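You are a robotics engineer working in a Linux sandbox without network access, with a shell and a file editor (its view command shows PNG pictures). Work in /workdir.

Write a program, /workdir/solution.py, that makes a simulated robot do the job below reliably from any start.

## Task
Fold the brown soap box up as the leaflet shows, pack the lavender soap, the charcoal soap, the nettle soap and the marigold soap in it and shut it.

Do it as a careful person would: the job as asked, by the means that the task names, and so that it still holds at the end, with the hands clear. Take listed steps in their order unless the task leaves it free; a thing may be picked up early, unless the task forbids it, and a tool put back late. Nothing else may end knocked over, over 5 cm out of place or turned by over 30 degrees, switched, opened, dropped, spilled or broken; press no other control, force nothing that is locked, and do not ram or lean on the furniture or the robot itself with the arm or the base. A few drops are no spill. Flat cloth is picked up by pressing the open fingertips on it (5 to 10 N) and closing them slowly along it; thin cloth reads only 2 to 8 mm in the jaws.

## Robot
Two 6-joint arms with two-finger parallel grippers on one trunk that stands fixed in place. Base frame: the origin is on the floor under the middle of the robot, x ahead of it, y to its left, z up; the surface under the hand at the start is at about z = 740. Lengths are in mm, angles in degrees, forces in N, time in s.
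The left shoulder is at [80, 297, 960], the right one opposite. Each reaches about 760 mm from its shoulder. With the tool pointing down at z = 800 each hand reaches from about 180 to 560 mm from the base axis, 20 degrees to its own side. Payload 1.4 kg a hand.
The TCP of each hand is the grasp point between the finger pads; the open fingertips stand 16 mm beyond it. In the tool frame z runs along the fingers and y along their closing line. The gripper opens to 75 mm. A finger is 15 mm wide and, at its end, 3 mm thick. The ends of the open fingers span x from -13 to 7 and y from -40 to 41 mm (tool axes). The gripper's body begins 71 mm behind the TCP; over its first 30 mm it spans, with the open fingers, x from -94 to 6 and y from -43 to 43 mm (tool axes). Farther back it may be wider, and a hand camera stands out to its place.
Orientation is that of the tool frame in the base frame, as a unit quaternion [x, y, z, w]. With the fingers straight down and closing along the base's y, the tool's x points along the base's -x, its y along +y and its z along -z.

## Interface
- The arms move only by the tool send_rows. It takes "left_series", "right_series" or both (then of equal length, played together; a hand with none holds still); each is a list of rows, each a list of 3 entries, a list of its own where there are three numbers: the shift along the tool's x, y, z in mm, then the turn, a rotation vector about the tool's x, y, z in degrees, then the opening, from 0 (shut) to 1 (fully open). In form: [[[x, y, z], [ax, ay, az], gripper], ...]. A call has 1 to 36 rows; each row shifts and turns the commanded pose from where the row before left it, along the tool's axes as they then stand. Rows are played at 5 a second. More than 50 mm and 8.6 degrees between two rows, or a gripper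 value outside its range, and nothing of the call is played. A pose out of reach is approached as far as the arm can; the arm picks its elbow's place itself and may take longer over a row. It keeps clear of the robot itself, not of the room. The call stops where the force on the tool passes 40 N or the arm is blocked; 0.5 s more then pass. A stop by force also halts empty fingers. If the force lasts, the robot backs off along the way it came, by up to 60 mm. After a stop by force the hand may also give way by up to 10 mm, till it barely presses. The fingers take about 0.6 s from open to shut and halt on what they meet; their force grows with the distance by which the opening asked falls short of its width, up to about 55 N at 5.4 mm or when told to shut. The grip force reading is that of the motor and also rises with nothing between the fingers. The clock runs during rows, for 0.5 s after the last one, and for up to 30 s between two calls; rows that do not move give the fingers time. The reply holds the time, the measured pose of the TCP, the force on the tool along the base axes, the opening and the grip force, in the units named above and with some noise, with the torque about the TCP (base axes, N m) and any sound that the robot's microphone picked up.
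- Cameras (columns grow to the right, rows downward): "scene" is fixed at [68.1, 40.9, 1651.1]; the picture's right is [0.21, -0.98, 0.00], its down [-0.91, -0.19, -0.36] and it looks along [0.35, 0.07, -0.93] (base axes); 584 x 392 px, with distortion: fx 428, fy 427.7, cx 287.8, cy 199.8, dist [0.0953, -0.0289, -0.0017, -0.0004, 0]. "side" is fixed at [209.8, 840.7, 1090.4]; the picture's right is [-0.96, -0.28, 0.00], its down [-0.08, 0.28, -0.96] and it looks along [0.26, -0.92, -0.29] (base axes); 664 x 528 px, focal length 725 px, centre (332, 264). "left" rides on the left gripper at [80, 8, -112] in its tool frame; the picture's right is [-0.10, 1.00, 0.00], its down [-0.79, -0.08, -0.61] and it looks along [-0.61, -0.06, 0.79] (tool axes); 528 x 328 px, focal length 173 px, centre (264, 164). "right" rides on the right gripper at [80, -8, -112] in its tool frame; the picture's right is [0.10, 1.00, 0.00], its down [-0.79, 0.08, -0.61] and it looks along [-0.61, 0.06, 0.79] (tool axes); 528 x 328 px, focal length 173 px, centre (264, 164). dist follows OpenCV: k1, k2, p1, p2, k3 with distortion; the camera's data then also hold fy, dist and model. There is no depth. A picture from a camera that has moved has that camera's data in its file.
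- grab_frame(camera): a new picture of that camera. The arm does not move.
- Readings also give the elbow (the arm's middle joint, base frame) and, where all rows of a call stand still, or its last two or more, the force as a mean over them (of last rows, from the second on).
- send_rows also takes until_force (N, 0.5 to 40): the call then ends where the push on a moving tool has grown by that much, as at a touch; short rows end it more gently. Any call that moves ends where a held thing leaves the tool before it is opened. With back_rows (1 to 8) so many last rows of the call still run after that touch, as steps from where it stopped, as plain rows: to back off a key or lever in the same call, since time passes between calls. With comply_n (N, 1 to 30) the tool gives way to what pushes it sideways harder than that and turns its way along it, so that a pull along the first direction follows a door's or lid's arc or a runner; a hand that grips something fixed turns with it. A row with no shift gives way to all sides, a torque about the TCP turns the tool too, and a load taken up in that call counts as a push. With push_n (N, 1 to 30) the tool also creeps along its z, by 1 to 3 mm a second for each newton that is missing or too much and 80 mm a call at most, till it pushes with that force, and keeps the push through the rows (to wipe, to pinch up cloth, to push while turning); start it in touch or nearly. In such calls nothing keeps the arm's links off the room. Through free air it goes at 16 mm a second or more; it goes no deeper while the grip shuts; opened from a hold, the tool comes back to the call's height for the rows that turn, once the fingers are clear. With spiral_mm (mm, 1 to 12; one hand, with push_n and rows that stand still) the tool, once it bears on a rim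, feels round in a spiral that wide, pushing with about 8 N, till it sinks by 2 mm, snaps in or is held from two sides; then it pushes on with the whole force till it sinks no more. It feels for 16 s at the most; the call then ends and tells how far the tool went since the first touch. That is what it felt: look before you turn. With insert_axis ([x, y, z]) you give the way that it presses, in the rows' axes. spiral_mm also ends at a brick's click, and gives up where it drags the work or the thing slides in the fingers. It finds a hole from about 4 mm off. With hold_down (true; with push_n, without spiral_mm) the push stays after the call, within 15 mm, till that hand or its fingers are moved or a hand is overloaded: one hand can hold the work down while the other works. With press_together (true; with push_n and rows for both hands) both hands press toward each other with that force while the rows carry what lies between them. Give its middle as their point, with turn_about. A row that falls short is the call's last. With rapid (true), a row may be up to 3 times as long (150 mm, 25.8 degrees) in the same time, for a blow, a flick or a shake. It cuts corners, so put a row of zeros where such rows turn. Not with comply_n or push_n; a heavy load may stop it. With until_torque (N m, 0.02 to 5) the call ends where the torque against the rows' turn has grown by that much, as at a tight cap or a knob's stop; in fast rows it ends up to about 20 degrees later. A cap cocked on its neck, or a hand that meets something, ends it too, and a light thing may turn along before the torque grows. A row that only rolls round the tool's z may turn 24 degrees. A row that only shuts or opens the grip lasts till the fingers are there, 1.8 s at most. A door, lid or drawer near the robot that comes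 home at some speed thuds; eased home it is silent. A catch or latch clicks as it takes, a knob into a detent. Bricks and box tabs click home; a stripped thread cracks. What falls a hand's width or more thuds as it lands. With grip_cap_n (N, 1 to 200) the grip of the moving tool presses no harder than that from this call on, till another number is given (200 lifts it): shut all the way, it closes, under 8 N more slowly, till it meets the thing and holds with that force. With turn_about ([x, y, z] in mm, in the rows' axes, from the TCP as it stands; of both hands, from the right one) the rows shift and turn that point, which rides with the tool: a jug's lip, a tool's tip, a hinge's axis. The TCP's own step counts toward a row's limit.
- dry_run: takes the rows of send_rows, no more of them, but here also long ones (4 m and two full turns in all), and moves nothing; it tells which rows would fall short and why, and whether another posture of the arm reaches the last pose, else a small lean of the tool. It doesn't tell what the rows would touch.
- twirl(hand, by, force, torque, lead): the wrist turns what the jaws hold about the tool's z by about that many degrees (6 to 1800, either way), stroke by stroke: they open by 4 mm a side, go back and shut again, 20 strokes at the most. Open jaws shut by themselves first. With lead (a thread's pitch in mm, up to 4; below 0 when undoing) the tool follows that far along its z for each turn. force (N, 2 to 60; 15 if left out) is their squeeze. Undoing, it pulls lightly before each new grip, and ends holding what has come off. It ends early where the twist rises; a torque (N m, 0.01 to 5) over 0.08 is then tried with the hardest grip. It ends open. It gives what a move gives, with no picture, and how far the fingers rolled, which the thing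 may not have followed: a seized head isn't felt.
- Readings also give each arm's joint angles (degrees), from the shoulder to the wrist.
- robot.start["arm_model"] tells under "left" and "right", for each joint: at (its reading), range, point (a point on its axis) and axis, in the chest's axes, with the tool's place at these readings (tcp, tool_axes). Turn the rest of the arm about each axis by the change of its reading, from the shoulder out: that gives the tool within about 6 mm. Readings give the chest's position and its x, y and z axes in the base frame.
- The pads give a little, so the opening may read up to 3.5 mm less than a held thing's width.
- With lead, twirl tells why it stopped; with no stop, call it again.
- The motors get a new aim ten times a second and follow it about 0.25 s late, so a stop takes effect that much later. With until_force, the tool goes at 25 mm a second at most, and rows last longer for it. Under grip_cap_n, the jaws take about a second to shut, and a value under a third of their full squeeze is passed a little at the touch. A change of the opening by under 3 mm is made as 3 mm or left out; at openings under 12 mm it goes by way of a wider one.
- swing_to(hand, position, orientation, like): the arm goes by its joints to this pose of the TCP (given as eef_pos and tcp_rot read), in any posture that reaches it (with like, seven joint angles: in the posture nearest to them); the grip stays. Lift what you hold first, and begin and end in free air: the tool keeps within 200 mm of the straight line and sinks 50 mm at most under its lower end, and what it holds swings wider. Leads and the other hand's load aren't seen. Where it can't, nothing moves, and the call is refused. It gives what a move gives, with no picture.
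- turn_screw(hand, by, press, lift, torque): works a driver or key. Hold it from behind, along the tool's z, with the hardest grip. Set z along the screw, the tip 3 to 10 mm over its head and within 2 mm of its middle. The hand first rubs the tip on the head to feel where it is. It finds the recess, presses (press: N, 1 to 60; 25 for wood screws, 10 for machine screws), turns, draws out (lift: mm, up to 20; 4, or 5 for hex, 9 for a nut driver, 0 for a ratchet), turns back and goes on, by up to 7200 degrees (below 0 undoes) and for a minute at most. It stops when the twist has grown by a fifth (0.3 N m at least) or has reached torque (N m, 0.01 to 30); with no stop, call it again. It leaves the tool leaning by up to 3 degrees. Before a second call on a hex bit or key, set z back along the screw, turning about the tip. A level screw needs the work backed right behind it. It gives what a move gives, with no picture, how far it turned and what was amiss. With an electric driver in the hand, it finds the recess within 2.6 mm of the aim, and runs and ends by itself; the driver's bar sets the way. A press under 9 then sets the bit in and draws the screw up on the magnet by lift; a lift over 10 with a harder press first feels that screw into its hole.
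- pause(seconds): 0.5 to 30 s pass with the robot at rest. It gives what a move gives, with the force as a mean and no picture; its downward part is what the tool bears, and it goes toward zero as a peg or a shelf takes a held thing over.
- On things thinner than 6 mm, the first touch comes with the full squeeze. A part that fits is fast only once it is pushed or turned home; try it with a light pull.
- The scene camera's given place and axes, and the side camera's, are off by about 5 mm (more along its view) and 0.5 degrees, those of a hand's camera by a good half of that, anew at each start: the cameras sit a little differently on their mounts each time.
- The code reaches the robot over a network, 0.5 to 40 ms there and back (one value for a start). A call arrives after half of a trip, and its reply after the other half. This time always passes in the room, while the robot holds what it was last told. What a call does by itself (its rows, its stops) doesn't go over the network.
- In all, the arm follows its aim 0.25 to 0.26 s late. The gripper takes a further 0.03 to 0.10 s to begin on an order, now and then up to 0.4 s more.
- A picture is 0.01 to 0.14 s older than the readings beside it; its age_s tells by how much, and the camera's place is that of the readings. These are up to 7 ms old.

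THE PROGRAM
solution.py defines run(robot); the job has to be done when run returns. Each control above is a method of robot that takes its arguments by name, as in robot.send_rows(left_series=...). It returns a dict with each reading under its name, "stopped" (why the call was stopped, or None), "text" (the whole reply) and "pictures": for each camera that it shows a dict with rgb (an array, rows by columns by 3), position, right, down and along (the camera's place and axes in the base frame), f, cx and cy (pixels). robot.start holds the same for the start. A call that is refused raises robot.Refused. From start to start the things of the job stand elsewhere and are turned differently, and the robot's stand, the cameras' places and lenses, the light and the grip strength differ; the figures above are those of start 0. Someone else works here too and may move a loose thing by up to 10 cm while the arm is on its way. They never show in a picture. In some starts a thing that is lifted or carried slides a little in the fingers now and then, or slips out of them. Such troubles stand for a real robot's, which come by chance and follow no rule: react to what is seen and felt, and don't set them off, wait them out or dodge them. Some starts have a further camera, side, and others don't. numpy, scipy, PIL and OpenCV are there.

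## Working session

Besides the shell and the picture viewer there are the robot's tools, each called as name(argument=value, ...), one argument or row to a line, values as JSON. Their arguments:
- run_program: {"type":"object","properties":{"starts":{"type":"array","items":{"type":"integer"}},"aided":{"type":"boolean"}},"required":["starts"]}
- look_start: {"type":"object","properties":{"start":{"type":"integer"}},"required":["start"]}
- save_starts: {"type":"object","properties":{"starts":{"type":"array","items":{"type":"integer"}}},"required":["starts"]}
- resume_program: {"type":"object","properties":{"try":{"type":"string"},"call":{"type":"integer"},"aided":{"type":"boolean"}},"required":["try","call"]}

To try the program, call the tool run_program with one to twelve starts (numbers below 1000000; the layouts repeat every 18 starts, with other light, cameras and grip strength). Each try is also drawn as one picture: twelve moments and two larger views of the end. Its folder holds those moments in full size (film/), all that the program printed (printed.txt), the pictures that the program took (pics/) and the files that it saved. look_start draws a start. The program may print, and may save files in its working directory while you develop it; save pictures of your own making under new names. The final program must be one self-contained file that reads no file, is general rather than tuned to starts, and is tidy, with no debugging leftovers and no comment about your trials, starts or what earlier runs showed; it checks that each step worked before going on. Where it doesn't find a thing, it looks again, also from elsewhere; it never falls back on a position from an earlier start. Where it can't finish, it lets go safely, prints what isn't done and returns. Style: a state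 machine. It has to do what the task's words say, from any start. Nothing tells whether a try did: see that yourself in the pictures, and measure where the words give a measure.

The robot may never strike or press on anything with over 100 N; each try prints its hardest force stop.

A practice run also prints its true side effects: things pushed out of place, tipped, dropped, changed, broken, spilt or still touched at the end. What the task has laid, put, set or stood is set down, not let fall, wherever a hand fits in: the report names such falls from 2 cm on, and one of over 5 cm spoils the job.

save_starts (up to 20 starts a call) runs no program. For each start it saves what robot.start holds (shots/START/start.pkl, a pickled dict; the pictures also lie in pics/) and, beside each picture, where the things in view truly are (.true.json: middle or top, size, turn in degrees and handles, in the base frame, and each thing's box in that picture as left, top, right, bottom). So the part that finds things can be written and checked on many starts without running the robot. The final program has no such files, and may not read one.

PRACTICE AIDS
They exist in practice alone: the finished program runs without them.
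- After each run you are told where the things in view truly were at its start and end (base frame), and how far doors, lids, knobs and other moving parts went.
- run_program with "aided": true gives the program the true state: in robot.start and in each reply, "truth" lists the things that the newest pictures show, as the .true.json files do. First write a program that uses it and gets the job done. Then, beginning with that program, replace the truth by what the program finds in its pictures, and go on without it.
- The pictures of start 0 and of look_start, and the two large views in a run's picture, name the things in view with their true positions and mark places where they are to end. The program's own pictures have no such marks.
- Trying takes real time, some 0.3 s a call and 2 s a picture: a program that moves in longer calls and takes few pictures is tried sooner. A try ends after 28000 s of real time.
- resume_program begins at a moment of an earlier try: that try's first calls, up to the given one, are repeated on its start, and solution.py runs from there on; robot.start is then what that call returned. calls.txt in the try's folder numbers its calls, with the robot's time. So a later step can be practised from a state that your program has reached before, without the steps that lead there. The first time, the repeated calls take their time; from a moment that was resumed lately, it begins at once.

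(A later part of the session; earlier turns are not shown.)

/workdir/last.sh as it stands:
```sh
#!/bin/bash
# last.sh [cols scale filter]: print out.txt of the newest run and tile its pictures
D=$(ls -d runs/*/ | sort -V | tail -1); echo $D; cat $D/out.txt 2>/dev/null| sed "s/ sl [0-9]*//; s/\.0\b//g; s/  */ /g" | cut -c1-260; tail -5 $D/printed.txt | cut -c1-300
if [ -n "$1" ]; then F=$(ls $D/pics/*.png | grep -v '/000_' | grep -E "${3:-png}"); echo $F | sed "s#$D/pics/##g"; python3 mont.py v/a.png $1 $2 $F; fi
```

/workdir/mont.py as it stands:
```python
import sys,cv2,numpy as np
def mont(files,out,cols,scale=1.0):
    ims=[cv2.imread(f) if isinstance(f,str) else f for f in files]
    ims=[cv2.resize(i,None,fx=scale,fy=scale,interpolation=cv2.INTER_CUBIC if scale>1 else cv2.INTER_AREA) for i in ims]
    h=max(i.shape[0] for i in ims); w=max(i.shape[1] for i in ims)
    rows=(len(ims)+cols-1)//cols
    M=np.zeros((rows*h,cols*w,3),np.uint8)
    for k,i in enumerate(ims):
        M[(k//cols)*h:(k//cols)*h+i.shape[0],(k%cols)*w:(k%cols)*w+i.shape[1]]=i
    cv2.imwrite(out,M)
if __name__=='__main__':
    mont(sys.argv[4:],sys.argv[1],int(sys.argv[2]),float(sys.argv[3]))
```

resume_program(
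  try="034_start9",
  call=185,
  aided=true,
)

```text
start 9: the program ran to its end; ended at 274 s after 37 calls; force stops 0; side effects: soap box is still touched; picture: runs/037_start9/film.png
truly, at the start (base frame, mm): brown soap box middle [374.0, 34.0, 741.0], turned -86.0 degrees; lavender soap middle [606.0, 240.0, 752.0], turned -57.0 degrees; brown soap box inside top [376.0, 34.0, 743.0], turned -86.0 degrees; charcoal soap middle [328.0, 259.0, 752.0], turned 31.0 degrees; nettle soap middle [359.0, -174.0, 752.0], turned 147.0 degrees; marigold soap middle [561.0, -206.0, 752.0], turned 85.0 degrees; brown soap box right front ear middle [287.0, -84.0, 741.0], turned to 0.0 degrees (shut 90.0, open 0.0); brown soap box right side middle [382.0, -77.0, 741.0], turned to 0.0 degrees (shut 90.0, open 0.0); brown soap box left front ear middle [271.0, 138.0, 741.0], turned to 0.0 degrees (shut 90.0, open 0.0); brown soap box front wall middle [280.0, 27.0, 741.0], turned to -0.0 degrees (shut 90.0, open 0.0); brown soap box wall top middle [258.0, 25.0, 741.0], turned to -0.0 degrees (shut 90.0, open 0.0); brown soap box left side middle [366.0, 145.0, 741.0], turned to 0.0 degrees (shut 90.0, open 0.0); brown soap box inner wall middle [235.0, 24.0, 741.0], turned to -0.0 degrees (shut 90.0, open 0.0); brown soap box right back ear middle [475.0, -70.0, 741.0], turned to 0.0 degrees (shut 90.0, open 0.0); brown soap box back wall middle [467.0, 41.0, 741.0], turned to -0.0 degrees (shut 90.0, open 0.0); brown soap box left back ear middle [459.0, 151.0, 741.0], turned to 0.0 degrees (shut 90.0, open 0.0)
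truly, at the end (base frame, mm): brown soap box middle [393.0, 6.0, 741.0], turned -93.0 degrees; lavender soap middle [606.0, 240.0, 752.0], turned -57.0 degrees; brown soap box inside top [394.0, 6.0, 743.0], turned -93.0 degrees; charcoal soap middle [328.0, 259.0, 752.0], turned 31.0 degrees; nettle soap middle [359.0, -174.0, 752.0], turned 147.0 degrees; marigold soap middle [561.0, -206.0, 752.0], turned 85.0 degrees; brown soap box left side middle [398.0, 105.0, 760.0], turned to 69.1 degrees (shut 90.0, open 0.0); brown soap box inner wall middle [299.0, 11.0, 799.0], turned to 35.4 degrees (shut 90.0, open 0.0); brown soap box wall top middle [295.0, 12.0, 777.0], turned to 14.0 degrees (shut 90.0, open 0.0); brown soap box left back ear middle [466.0, 80.0, 767.0], turned to 95.5 degrees (shut 90.0, open 0.0); brown soap box left front ear middle [323.0, 86.0, 768.0], turned to 82.9 degrees (shut 90.0, open 0.0); brown soap box front wall middle [308.0, 11.0, 758.0], turned to 55.6 degrees (shut 90.0, open 0.0); brown soap box right front ear middle [315.0, -66.0, 769.0], turned to 82.5 degrees (shut 90.0, open 0.0); brown soap box back wall middle [486.0, 1.0, 742.0], turned to 0.5 degrees (shut 90.0, open 0.0); brown soap box right side middle [387.0, -93.0, 760.0], turned to 67.1 degrees (shut 90.0, open 0.0); brown soap box right back ear middle [458.0, -76.0, 768.0], turned to 91.8 degrees (shut 90.0, open 0.0)
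truly, parts that move: brown soap box right front ear turns from 90 (shut) to 0 (open) degrees: 0 at the start, 0 to 119.9 on the way, 82.5 at the end; brown soap box right side turns from 90 (shut) to 0 (open) degrees: 0 at the start, 0 to 72.8 on the way, 67.1 at the end; brown soap box left front ear turns from 90 (shut) to 0 (open) degrees: 0 at the start, 0 to 118.5 on the way, 82.9 at the end; brown soap box front wall turns from 90 (shut) to 0 (open) degrees: -0 at the start, -0 to 98 on the way, 55.6 at the end; brown soap box wall top turns from 90 (shut) to 0 (open) degrees: -0 at the start, -0 to 31.2 on the way, 14 at the end; brown soap box left side turns from 90 (shut) to 0 (open) degrees: 0 at the start, 0 to 73.1 on the way, 69.1 at the end; brown soap box inner wall turns from 90 (shut) to 0 (open) degrees: -0 at the start, -1.5 to 72.6 on the way, 35.4 at the end; brown soap box right back ear turns from 90 (shut) to 0 (open) degrees: 0 at the start, 0 to 91.8 on the way, 91.8 at the end
```

```bash
cd /workdir; ./last.sh
```

```text
runs/037_start9/
[BW=1 FW=73 IW=7 LBE=96 LFE=83 LS=69 RBE=92 RFE=82 RS=67 WT=23 box=393,6,741/-3/0]
r 188 aim [-79.6 -22. 49.2] tip [-86.6 -24.5 49.4] rot [-0.5 1.5 -0.2] F [1.3 1.8 1. ] w 2 [FW=72 IW=3 RS=66 WT=16]
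r 190 aim [-116. -22. 13.7] [-0.5 0. -6. ] tip [-120.8 -24.7 11.9] rot [-0.8 0.5 -2.2] F [-4.9 -6.1 6.1] w 2 [BW=0 FW=4 IW=73 WT=31]
rest [FW=24 IW=35 WT=14]
== keep crease call 194 t 257.7
r 195 aim [-143.3 -22. 38.8] tip [-146.2 -20.7 40.6] rot [ 0.3 0.1 -0.2] F [-0.7 -0.6 1.7] w 0 
r 197 aim [-105.4 -22. 55.8] tip [-109.1 -24.6 55.6] rot [-0.6 0.6 0.3] F [-4.3 -5.7 0.3] w 0 [FW=38 IW=41 WT=16]
r 199 aim [-85.1 -22. 60. ] tip [-88.4 -24.3 60.1] rot [-0.5 0.6 -0.1] F [-3.8 -1.8 2. ] w 10 [FW=54 IW=50 WT=20]
r 201 aim [-64.9 -22. 55.7] tip [-63.2 -24.7 58.3] rot [-0.1 -0.1 -0.2] F [-4.2 -3.3 2.9] w 29.8 [FW=77 IW=54 LFE=84 RFE=84 WT=23]
r 204 aim [-51. -22. 46.1] tip [-46.8 -24. 53.3] rot [-0.7 -0.7 -0.4] F [-2.9 -3.5 7. ] w 44.8 [FW=96 IW=52 LFE=110 LS=71 RFE=113 RS=69 WT=20]
r 206 aim [-45.6 -22. 34.7] tip [-44.8 -24.1 50.6] rot [-0.9 -1.2 -0.4] F [-7.7 -4.6 15.3] w 54.5 [FW=98 LFE=113 RFE=116 RS=70 WT=21]
r 208 aim [-47.3 -22. 24.3] tip [-43.9 -24.1 47.7] rot [-0.8 -3.3 -0.6] F [-10.4 -6. 27.4] w 54.5 [IW=53 LFE=115 LS=72 RFE=118 RS=71 WT=22]
r 211 aim [-51.9 -22. 19.7] tip [-45.4 -25.3 42.6] rot [-1.4 -2.3 -0.7] F [-8.4 -4.9 30.5] w 50.2 [IW=56 LFE=117 LS=73 RFE=120 RS=72 WT=23]
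r 213 aim [-56.3 -22. 17.5] tip [-46.4 -25.4 41.7] rot [-0.5 -2.8 -1.1] F [-6.9 -6. 31. ] w 35 [IW=57]
r 216 aim [-61.6 -22. 16.2] tip [-49.3 -23.6 41.6] rot [-0.6 -3.3 -0.8] F [-3.8 -5.6 29.1] w 21.5 [FW=97 IW=59 RS=73]
r 218 aim [-70.7 -22. 12. ] tip [-61.9 -21. 47.2] rot [ 0.1 -3.4 -0.5] F [-3.9 -4.1 15.5] w 6 [IW=51 LFE=118 WT=28]
rest [FW=56 IW=35 LFE=83 LS=69 RFE=83 RS=67 WT=14]
== keep roll call 222 t 273.7
```

```bash
cd /workdir && ls && wc -l src/*.py x1.py
```

```text
__pycache__
dev.py
e.py
e1.py
e10.py
e2.py
e3.py
e4.py
e5.py
e6.py
e7.py
e8.py
e9.py
fit0.py
kin.py
lab.py
last.sh
lib0.py
mk.sh
mont.py
pics
runs
shots
solution.py
src
start0
t1.py
t2.py
t3.py
t4.py
t5.py
t6.py
t7.py
t8.py
t9.py
tab.py
v
x1.py
x2.py
  117 src/a_geom.py
  152 src/b_arm.py
  110 src/c_view.py
  160 src/d_box.py
  100 src/e_rig.py
   95 src/y_dev.py
  104 x1.py
  838 total
```

```bash
cd /workdir && cat src/a_geom.py src/b_arm.py
```

```text
import cv2
import numpy as np
from scipy.ndimage import map_coordinates
from scipy.optimize import least_squares
from scipy.spatial.transform import Rotation

TABLE = 740.0
UP = np.array([0.0, 0.0, 1.0])


class Trouble(Exception):
    """A step did not work."""


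# ---------------------------------------------------------------- geometry

def vec(*values):
    return np.array(values, float)


def sin(degrees):
    return np.sin(np.radians(degrees))


def cos(degrees):
    return np.cos(np.radians(degrees))


def bearing(x, y):
    return np.degrees(np.arctan2(y, x))


def wrap(degrees, period=360.0):
    return (degrees + period / 2) % period - period / 2


def rot(degrees):
    """The matrix of a rotation vector."""
    return cv2.Rodrigues(np.radians(np.array(degrees, float)))[0]


def unrot(matrix):
    return Rotation.from_matrix(matrix).as_rotvec(degrees=True)


def yaw(degrees):
    return rot([0, 0, degrees])


def orient(heading, pitch=0.0, roll=0.0):
    """Tool pointing down, its slanted side (-x) toward the heading.

    The fingertips lead along the heading by pitch, and to its left by roll.
    """
    return yaw(heading) @ rot([0, -pitch, 0]) @ rot([roll, 0, 0]) @ np.diag([-1.0, 1.0, -1.0])


UPPER_ARM, FOREARM, WRIST = 264.0, vec(-60, 0, 245), 74.0
HAND = vec(44, 0, 166.3)
JOINT_LOW = vec(-148, -88, 20, -88, 2, -118)
JOINT_HIGH = vec(173, 118, 175, 88, 178, 118)
JOINT_STIFFNESS = vec(78, 78, 78, 11, 11, 11)  # N m per radian


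def shoulder(side):
    """side is 1 for the left arm and -1 for the right one."""
    return vec(60, 300 * side, 960)


def chain(side, q):
    """The joints' places and axes, and the tool's rotation."""
    R = yaw(-side * q[0])
    places, axes = [shoulder(side), shoulder(side) + R @ [20, 0, 0]], [-side * UP]
    for angle, link in zip(q[1:4], (UP * UPPER_ARM, FOREARM, UP * WRIST)):
        axes.append(R[:, 1])
        R = R @ rot([0, angle, 0])
        places.append(places[-1] + R @ link)
    axes.append(-side * R[:, 0])
    R = R @ rot([side * (90 - q[4]), 0, 0]) @ yaw(-side * q[5])
    return np.array(places + places[-1:]), np.array(axes + [-side * R[:, 2]]), R


def forward(side, q):
    """Joint angles to the pose of the TCP."""
    places, _, R = chain(side, q)
    return places[-1] + R @ HAND, R


def lead(side, q, point, force):
    """How far the soft joints' command must lead for a point of the tool to exert a force."""
    places, axes, R = chain(side, q)
    levers = (places[-1] + R @ (HAND + point) - places) / 1000
    return np.degrees((np.cross(levers, force) * axes).sum(1) / JOINT_STIFFNESS)


def inverse(side, p, R):
    """Joint angles for a pose of the TCP; the elbow is straight where it is too far."""
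    w = p - R @ HAND - shoulder(side)
    swing = bearing(w[0], w[1])
    Q = yaw(-swing) @ R
    z = Q[:, 2]
    dip = bearing(z[0], -z[2])
    out, up = np.hypot(w[0], w[1]) - 20 - WRIST * cos(dip), w[2] + WRIST * sin(dip)
    a, b = UPPER_ARM, np.linalg.norm(FOREARM)
    c = np.clip(np.hypot(out, up), 30, a + b - 1e-6)
    q2 = 90 - bearing(out, up) - np.degrees(np.arccos((a * a + c * c - b * b) / (2 * a * c)))
    q3 = 180 - np.degrees(np.arccos((a * a + b * b - c * c) / (2 * a * b))) + bearing(FOREARM[2], -FOREARM[0])
    x = vec(-sin(dip), 0, -cos(dip))
    spin = bearing(Q[:, 0] @ x, Q[:, 0] @ np.cross(z, x))
    lean = np.degrees(np.arcsin(np.clip(z[1], -1, 1)))
    return vec(-side * swing, q2, q3, dip + 90 - q2 - q3, 90 + side * lean, -side * spin)


def slack(q):
    """Degrees left to the nearest joint stop."""
    return min((q - JOINT_LOW).min(), (JOINT_HIGH - q).min())


# ---------------------------------------------------------------- arms

OPENING = 75.0
TIP = 16.0


class Aim:
    """A waypoint: where a point of the tool is to be, how the tool is turned, and what it exerts there."""

    def __init__(self, place, R, gap=None, point=(0, 0, TIP), force=(0, 0, 0)):
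        self.place, self.R, self.gap = np.array(place, float), R, gap
        self.point, self.force = np.array(point, float), np.array(force, float)
        self.trim = np.zeros(6)

    @property
    def tcp(self):
        return self.place - self.R @ self.point

    def toward(self, other, t):
        here = self.tcp + self.R @ other.point
        aim = Aim(here + (other.place - here) * t, self.R @ rot(unrot(self.R.T @ other.R) * t), other.gap,
                  other.point, self.force + (other.force - self.force) * t)
        return aim.trimmed(self.trim + (other.trim - self.trim) * t)

    def trimmed(self, trim):
        """The same waypoint with the joints' commands offset."""
        aim = Aim(self.place, self.R, self.gap, self.point, self.force)
        aim.trim = trim
        return aim

    def shifted(self, by, gap=None, force=(0, 0, 0)):
        return Aim(self.place + by, self.R, gap, self.point, force)


class Arm:
    """One arm. Poses are true ones: the errors of the readings are taken out."""

    def __init__(self, name, reply):
        self.name = name
        self.side = 1 if name == "left" else -1
        self.joint_error = np.zeros(6)
        self.base_error = np.zeros(3)
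        self.read(reply)
        self.gap = OPENING
        self.give_in()
        picture = reply["pictures"][name]
        p, R = self.motor_pose
        self.eye = R.T @ (np.array(picture["position"]) - p), R.T @ camera_axes(picture)
        self.eye_shift = np.zeros(3)
        self.eye_turn = np.zeros(3)

    def read(self, reply):
        self.motor_pose = (np.array(reply[self.name + "_eef_pos"], float),
                           Rotation.from_quat(reply[self.name + "_tcp_rot"]).as_matrix())
        self.width = reply[self.name + "_width"]
        self.force = np.array(reply[self.name + "_force"], float)

    def true(self, motor_pose):
        p, R = forward(self.side, inverse(self.side, *motor_pose) + self.joint_error)
        return p + self.base_error, R

    def joints(self, p, R):
        return inverse(self.side, p - self.base_error, R) - self.joint_error

    @property
    def pose(self):
        return self.true(self.motor_pose)

    def give_in(self):
        """After a stop the command is where the arm is."""
        self.sent = self.motor_pose
        self.aim = Aim(*self.pose, point=(0, 0, 0))

    def target(self, aim):
        """Joint angles for a waypoint; far from the shoulder the tool leans, as little as will do."""
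        out = aim.place - shoulder(self.side)
        axis = np.cross(out, UP) / np.hypot(out[0], out[1])
        for lean in np.arange(0, 60, 1.0):
            R = rot(axis * lean) @ aim.R
            q = self.joints(aim.place - R @ aim.point, R)
            if q[3] < JOINT_HIGH[3] - 7 and q[2] > JOINT_LOW[2] + 12:
                break
        return q

    def command(self, aim):
        q = self.target(aim)
        return q + lead(self.side, q, aim.point, aim.force) + aim.trim

    def point(self, on_tool):
        p, R = self.pose
        return p + R @ on_tool

    def corrected(self, limit):
        """The trim that takes up what the arm lags behind its aim, worth a push of limit N at the most."""
        aim = self.aim
        trim = aim.trim + self.target(aim) - inverse(self.side, *self.motor_pose)
        return trim * min(1.0, limit / (np.abs(trim / vec(0.4, 0.4, 0.3, 1.3, 1.0, 0.5)).max() + 1e-9))

    def miss(self):
        return np.linalg.norm(self.point(self.aim.point) - self.aim.place)

    def reaches(self, aim, spare=1.0):
        return slack(self.command(aim)) > spare

    def stride(self, joints, step, turn):
        """The number of rows that a run of joint angles needs."""
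        poses = [forward(self.side, q) for q in joints]
        load = max(max(np.linalg.norm(b[0] - a[0]) / step, np.linalg.norm(unrot(a[1].T @ b[1])) / turn)
                   for a, b in zip(poses, poses[1:]))
        return max(1, int(np.ceil(load * (len(poses) - 1))))

    def rows(self, way, step=40.0, turn=8.0):
        """Rows along straight lines through the waypoints."""
        rows, gap = [], self.gap
        for aim in way:
            gap = gap if aim.gap is None else aim.gap
            count = self.stride([self.command(self.aim.toward(aim, t)) for t in np.linspace(0, 1, 5)], step, turn)
            rows += [(self.command(self.aim.toward(aim, t)), gap) for t in np.arange(1, count + 1) / count]
            self.aim = aim
        return rows

    def swing_rows(self, way):
        """Rows through the waypoints that move the joints evenly, for free air."""
        rows, q, gap = [], inverse(self.side, *self.sent), self.gap
        for aim in way:
            gap = gap if aim.gap is None else aim.gap
            end = np.clip(self.command(aim), JOINT_LOW + 1, JOINT_HIGH - 1)
            count = self.stride(np.linspace(q, end, 7), 45, 8)
            rows += [(joints, gap) for joints in np.linspace(q, end, count + 1)[1:]]
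            q, self.aim = end, aim
        return rows

    def series(self, rows):
        """The rows as send_rows takes them; the arm notes them as sent."""
        series = []
        for q, self.gap in rows:
            p, R = forward(self.side, np.clip(q, JOINT_LOW + 0.5, JOINT_HIGH - 0.5))
            p0, R0 = self.sent
            shift, spin = R0.T @ (p - p0), unrot(R0.T @ R)
            shift *= min(1.0, 49.5 / (np.linalg.norm(shift) + 1e-9))
            spin *= min(1.0, 8.5 / (np.linalg.norm(spin) + 1e-9))
            series.append([shift.tolist(), spin.tolist(), float(np.clip(self.gap / OPENING, 0, 1))])
            self.sent = p0 + R0 @ shift, R0 @ rot(spin)
        return series

    def camera(self, picture):
        """True place and axes of the hand camera for one of its pictures."""
        R = camera_axes(picture) @ self.eye[1].T
        p, R = self.true((np.array(picture["position"]) - R @ self.eye[0], R))
        return p + R @ (self.eye[0] + self.eye_shift), R @ rot(self.eye_turn) @ self.eye[1]
```

```bash
cd /workdir && cat src/c_view.py src/d_box.py
```

```text
# ---------------------------------------------------------------- pictures

def camera_axes(picture):
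    axes = np.column_stack([picture[key] for key in ("right", "down", "along")])
    return Rotation.from_matrix(axes).as_matrix()


class View:
    """A picture, its camera, and its colours relative to the bare table's."""

    def __init__(self, picture, place=None):
        self.picture = picture
        self.position, self.axes = place or (np.array(picture["position"], float), camera_axes(picture))
        rgb = cv2.GaussianBlur(np.asarray(picture["rgb"], np.float32), (0, 0), 0.6) + 4
        self.height, self.width = rgb.shape[:2]
        grey = rgb.mean(2)
        warm = np.log(rgb[..., 0] / rgb[..., 2])
        green = np.log(rgb[..., 1] / np.sqrt(rgb[..., 0] * rgb[..., 2]))
        bright = grey > np.percentile(grey, 50)
        counts, edges = np.histogram(warm[bright], np.arange(-0.5, 1.5, 0.02))
        counts = counts * (edges[:-1] < np.percentile(warm[bright], 45))
        table = bright & (abs(warm - edges[np.convolve(counts, np.ones(5), "same").argmax()] - 0.01) < 0.08)
        self.grey = grey / np.median(grey[table])
        self.warm = warm - np.median(warm[table])
        self.green = green - np.median(green[table])

    def local(self, points):
        return (np.asarray(points, float) - self.position) @ self.axes

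    def pixels(self, local):
        """Pixels of points given in the camera's axes."""
        c = self.picture
        depth = np.maximum(local[..., 2], 1.0)
        x, y = local[..., 0] / depth, local[..., 1] / depth
        if c.get("dist") is not None:
            k1, k2, p1, p2, k3 = c["dist"]
            r2 = np.minimum(x * x + y * y, 1.5)
            gain = 1 + k1 * r2 + k2 * r2 ** 2 + k3 * r2 ** 3
            x, y = (x * gain + 2 * p1 * x * y + p2 * (r2 + 2 * x * x),
                    y * gain + p1 * (r2 + 2 * y * y) + 2 * p2 * x * y)
        return np.stack([c["f"] * x + c["cx"], c.get("fy", c["f"]) * y + c["cy"]], -1)

    def project(self, points):
        return self.pixels(self.local(points))

    def shows(self, pixels, border=3):
        x, y = pixels[..., 0], pixels[..., 1]
        return (x > border) & (x < self.width - 1 - border) & (y > border) & (y < self.height - 1 - border)

    def plan(self, image, xs, ys, z):
        """An image laid out on the level z: rows go along x, columns along y."""
        points = np.stack(np.broadcast_arrays(xs[:, None], ys[None], z), -1)
        pixels = self.project(points).astype(np.float32)
        return cv2.remap(image.astype(np.float32), pixels[..., 0], pixels[..., 1], cv2.INTER_LINEAR)

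    def cardness(self):
        """1 on card, -1 on what is plainly something else, 0 where it is too dark to tell."""
        card = np.clip((self.warm - 0.28) / 0.1, -1, 1)
        card = np.minimum(card, np.clip((1.05 - self.warm) / 0.1, -1, 1))
        card = np.minimum(card, np.clip((0.22 - abs(self.green)) / 0.05, -1, 1))
        return card * (self.grey > 0.33)


def sample(image, pixels):
    return map_coordinates(image, [pixels[..., 1], pixels[..., 0]], order=1, mode="nearest")


def peak(strength, places):
    """Place and height of each row's strongest response, between the samples."""
    best = strength.argmax(1)
    near = np.clip(best[:, None] + np.arange(-2, 3), 0, len(places) - 1)
    weight = np.take_along_axis(strength, near, 1).clip(1e-6) ** 2
    return (weight * places[near]).sum(1) / weight.sum(1), strength.max(1)


def normals(view, points, along, outward):
    """Pixels of edge points, and the edges' outward normals in the picture."""
    pixels = view.project(points)
    run = view.project(points + along) - pixels
    normal = np.column_stack([-run[:, 1], run[:, 0]]) / (np.linalg.norm(run, axis=1)[:, None] + 1e-9)
    return pixels, normal * np.sign(((view.project(points + outward) - pixels) * normal).sum(1))[:, None]


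# Outlines of an open finger in the tool frame: two ends, and the way out of the finger.
FINGER_EDGES = [((-7.8, 37.5, 11.2), (-20.3, 37.5, -4.8), (0, -1, 0)),
                ((-20.3, 37.5, -4.8), (-33.6, 37.5, -26.8), (0, -1, 0)),
                ((8, 40.3, 11.2), (8, 43.5, -6.8), (0, 1, 0)),
                ((8, 43.5, -9.8), (8, 56.4, -40.8), (0, 1, 0))]


def find_eye_shift(arm, pictures):
    """How far the hand camera sits off its given place, from the open fingers' outline."""
    edges = np.array([np.array(edge) * [1, sign, 1] for edge in FINGER_EDGES for sign in (1, -1)])
    a, b, outward = np.repeat(edges, 9, 0).transpose(1, 0, 2)
    points = a + (b - a) * np.tile(np.linspace(0.1, 0.9, 9), len(edges))[:, None]
    view = View(pictures[0], arm.eye)
    grey = np.mean([View(picture).grey for picture in pictures], 0)
    shift = np.zeros(3)
    for reach in (14, 10, 6, 4, 3):
        pixels, normal = normals(view, points - shift, (b - a) / 50, outward)
        steps = np.arange(-reach - 1, reach + 1.1, 0.5)
        line = sample(grey, pixels[:, None] + normal[:, None] * steps[:, None])
        rise = line[:, 4:] - line[:, :-4]
        rough = peak(rise / (line[:, :-4] + 0.15), steps[2:-2])[0]
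        found = pixels + normal * peak(rise * (abs(steps[2:-2] - rough[:, None]) < 2.2), steps[2:-2])[0][:, None]
        shift = least_squares(lambda s: ((view.project(points - s) - found) * normal).sum(1), shift,
                              loss="cauchy", f_scale=max(0.4, reach / 6)).x
    return shift


# ---------------------------------------------------------------- the box
# Box frame: the origin is on the table under the middle of the base, u points to the lid, v to its left.

CARD = 2.6
SIDE_V, END_U, EAR_U, WALL = 91.4, 74.1, 70.8, 39.3
TOP_U, INNER_U, LID_U, FLAP_U, WING_V = -113.4, -120.3, 113.4, 251.0, 86.3

# The left half of the flat blank's outline, from the inner wall to the tuck flap.
HALF_BLANK = [(-157.5, 0), (-157.5, 32), (-160.5, 33), (-160.5, 67), (-157.5, 68), (-157.5, 85.9), (-121.4, 88.7),
              (-121.4, 118.7), (-101.5, 128.7), (-71, 128.7), (-71, 130.7), (71, 130.7), (71, 128.7),
              (97.5, 128.7), (117.3, 118.7), (117.3, 86.3), (119.2, 86.3), (126.2, 100.3), (139.3, 110.4),
              (154.4, 118), (233.5, 118), (245.3, 87.1), (251, 86.3), (251, 82.6), (282.8, 70.4), (282.8, 0)]


def mirrored(half):
    return np.array(half + [(u, -v) for u, v in half[::-1] if v], float)


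BLANK = mirrored(HALF_BLANK)


def rim(polygon, spacing=3.0):
    """Points along a clockwise outline, with its direction and outward normal there."""
    points, along = [], []
    for a, b in zip(polygon, np.roll(polygon, -1, 0)):
        length = np.linalg.norm(b - a)
        for t in np.arange(3, length - 2.99, spacing):
            points.append(a + (b - a) * t / length)
            along.append((b - a) / length)
    points, along = (np.pad(x, ((0, 0), (0, 1))) for x in (points, along))
    return points, along, np.cross(UP, along)


def panels():
    """Name: parent, flat outline, a point of the crease, and the axis that the panel folds about."""
    table = {
        "base": (None, [(-END_U, 0), (-END_U, 90), (END_U, 90), (END_U, 0)], 0, 0),
        "front": ("base", [(TOP_U, 0), (TOP_U, 88.7), (-END_U, 88.7), (-END_U, 0)], -END_U, 1),
        "top": ("front", [(INNER_U, 0), (INNER_U, 88.7), (TOP_U, 88.7), (TOP_U, 0)], TOP_U, 1),
        "inner": ("top", HALF_BLANK[:6] + [(INNER_U, 88.7), (INNER_U, 0)], INNER_U, 1),
        "back": ("base", [(END_U, 0), (END_U, 88.7), (LID_U, 88.7), (LID_U, 0)], END_U, -1),
        "lid": ("back", [(LID_U, 0), (LID_U, WING_V), (FLAP_U, WING_V), (FLAP_U, 0)], LID_U, -1),
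        "flap": ("lid", [(FLAP_U, 0)] + HALF_BLANK[-3:], FLAP_U, -1)}
    table = {name: (parent, mirrored(half), vec(u, 0, CARD / 2), vec(0, sign, 0))
             for name, (parent, half, u, sign) in table.items()}
    for side, hand in ((1, "left"), (-1, "right")):
        for name, parent, outline, u, v, axis in (
                ("side", "base", [(-71, SIDE_V), (-71, 130.7), (71, 130.7), (71, SIDE_V)], 0, SIDE_V, (side, 0, 0)),
                ("front ear", hand + " side", [(-121.4, 94)] + HALF_BLANK[7:10] + [(-71, 94)], -EAR_U, 0, (0, 1, 0)),
                ("back ear", hand + " side", [(71, 94)] + HALF_BLANK[12:15] + [(117.3, 94)], EAR_U, 0, (0, -1, 0)),
                ("wing", "lid", HALF_BLANK[16:22], 0, WING_V, (side, 0, 0))):
            outline = np.array(outline[::side], float) * [1, side]
            table[hand + " " + name] = parent, outline, vec(u, v * side, CARD / 2), vec(*axis)
    return table


PANELS = panels()


class Box:
    """Where the box lies and how far each panel is folded."""

    def __init__(self, x, y, heading):
        self.x, self.y, self.heading = x, y, heading
        self.folds = dict.fromkeys(PANELS, 0.0)

    def at(self, points):
        return np.asarray(points, float) @ yaw(self.heading).T + [self.x, self.y, TABLE]

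    def local(self, points):
        return (np.asarray(points, float) - [self.x, self.y, TABLE]) @ yaw(self.heading)

    def frames(self):
        """For each panel the turn and shift that take its flat points to the base frame."""
        frames = {None: (yaw(self.heading), vec(self.x, self.y, TABLE))}
        for name, (parent, _, point, axis) in PANELS.items():
            (R, t), turn = frames[parent], rot(axis * self.folds[name])
            frames[name] = R @ turn, R @ (point - turn @ point) + t
        return frames


def find_blank(views):
    """The flat blank's rough place, by laying its shape over the table seen from above."""
    cell = 4.0
    xs, ys = np.arange(-150, 1100, cell), np.arange(-750, 750, cell)
    card = np.clip(sum(view.plan(view.cardness(), xs, ys, TABLE + CARD) for view in views), -1, 1)
    best = None
    for heading in np.arange(-180, 180, 2.0):
        corners = (BLANK @ yaw(heading)[:2, :2].T / cell + 80)[:, ::-1]
        shape = cv2.fillPoly(np.zeros((161, 161), np.uint8), [np.int32(corners * 16)], 1, shift=4)
        border = cv2.dilate(shape, np.ones((9, 9), np.uint8)) - shape
        pattern = shape / shape.sum() - 0.6 * border / border.sum()
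        score = cv2.matchTemplate(card, pattern.astype(np.float32), cv2.TM_CCORR) / 1.6
        i, j = np.unravel_index(score.argmax(), score.shape)
        if best is None or score[i, j] > best[0]:
            best = score[i, j], Box(xs[i + 80], ys[j + 80], heading)
    return best


def place_camera(view, box, rough):
    """Moves the view's camera so that the flat blank's outline fits; tells whether it did."""
    points, along, outward = rim(BLANK)
    clear = ~((abs(points[:, 1]) < 98) & (abs(abs(points[:, 0]) - 119) < 4))
    turn = yaw(box.heading)
    points, along, outward = box.at(points[clear]), along[clear] @ turn.T, outward[clear] @ turn.T
    if rough:
        card = cv2.GaussianBlur(view.cardness().astype(np.float32), (0, 0), 2)
        probes = [view.local(points[::3] + outward[::3] * d) for d in (-12, 12)]

        def fit(spin):
            inside, outside = (view.pixels(probe @ rot(spin)) for probe in probes)
            return ((sample(card, inside) - sample(card, outside)) * view.shows(inside) * view.shows(outside)).sum()

        grid = np.arange(-10, 10.1, 2)
        view.axes = view.axes @ rot(max(((a, b, c) for a in grid for b in grid for c in (-6, -3, 0, 3, 6)), key=fit))
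    for reach in (16, 12, 8, 5, 3, 2, 2):
        edge = points + np.outer(((view.position - points) * outward).sum(1) < 0, UP * CARD)
        pixels, normal = normals(view, edge, along, outward)
        steps = np.arange(-reach - 3, reach + 3.1, 0.5)
        line = pixels[:, None] + normal[:, None] * steps[:, None]
        warm, grey = sample(view.warm, line), sample(view.grey, line)
        plausible = (warm[:, :-12] > 0.3) & (warm[:, :-12] < 1) & (warm[:, 12:] < 0.25) & (grey[:, 12:] > 0.45)
        offset, strength = peak((warm[:, 4:-8] - warm[:, 8:-4]) * plausible, steps[6:-6])
        good = (strength > 0.12) & view.shows(pixels) & (view.local(edge)[:, 2] > 20)
        if good.sum() < 80:
            return False
        found, local = (pixels + normal * offset[:, None])[good], view.local(edge[good])

        def misses(x):
            return ((view.pixels((local - x[:3]) @ rot(x[3:] / 4)) - found) * normal[good]).sum(1)

        result = least_squares(lambda x: np.r_[misses(x), x * 0.03], np.zeros(6), loss="cauchy",
                               f_scale=max(0.5, reach / 4), max_nfev=8)
        view.position, view.axes = view.position + view.axes @ result.x[:3], view.axes @ rot(result.x[3:] / 4)
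    return (abs(misses(result.x)) < 0.5).sum() > max(130, 0.75 * good.sum())


def calibrate(arms, box, sightings):
    """Fits both arms' errors and the blank's place to the sightings (arm, picture, camera on the box)."""
    eye_shifts = [arm.eye_shift for arm in arms]
    start = vec(box.x, box.y, box.heading)
    spread = np.r_[np.tile([0.5, 0.6, 0.7, 5, 4, 4, 20, 20, 20, 0.7, 0.7, 0.7, 0.35, 0.35, 0.35], 2), 10, 10, 2]

    def misses(x):
        box.x, box.y, box.heading = start + x[30:]
        out = [x / spread]
        for arm, eye_shift, own in zip(arms, eye_shifts, x[:30].reshape(2, 15)):
            arm.joint_error, arm.base_error = own[:6].copy(), own[6:9].copy()
            arm.eye_shift, arm.eye_turn = eye_shift + own[9:12], own[12:].copy()
            usual = vec(380, 100 * arm.side, 820), orient(0)
            out.append((arm.true(usual)[0] - usual[0]) / 6)
        for arm, picture, (position, axes) in sightings:
            p, R = arm.camera(picture)
            out += [(p - box.at(position)) / 0.7, unrot(R @ (yaw(box.heading) @ axes).T) / 0.17]
        return np.concatenate(out)

    rest = misses(least_squares(misses, np.zeros(33), x_scale=spread, loss="soft_l1", max_nfev=25).x)
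    return np.sqrt(np.mean(rest[39:] ** 2))
```

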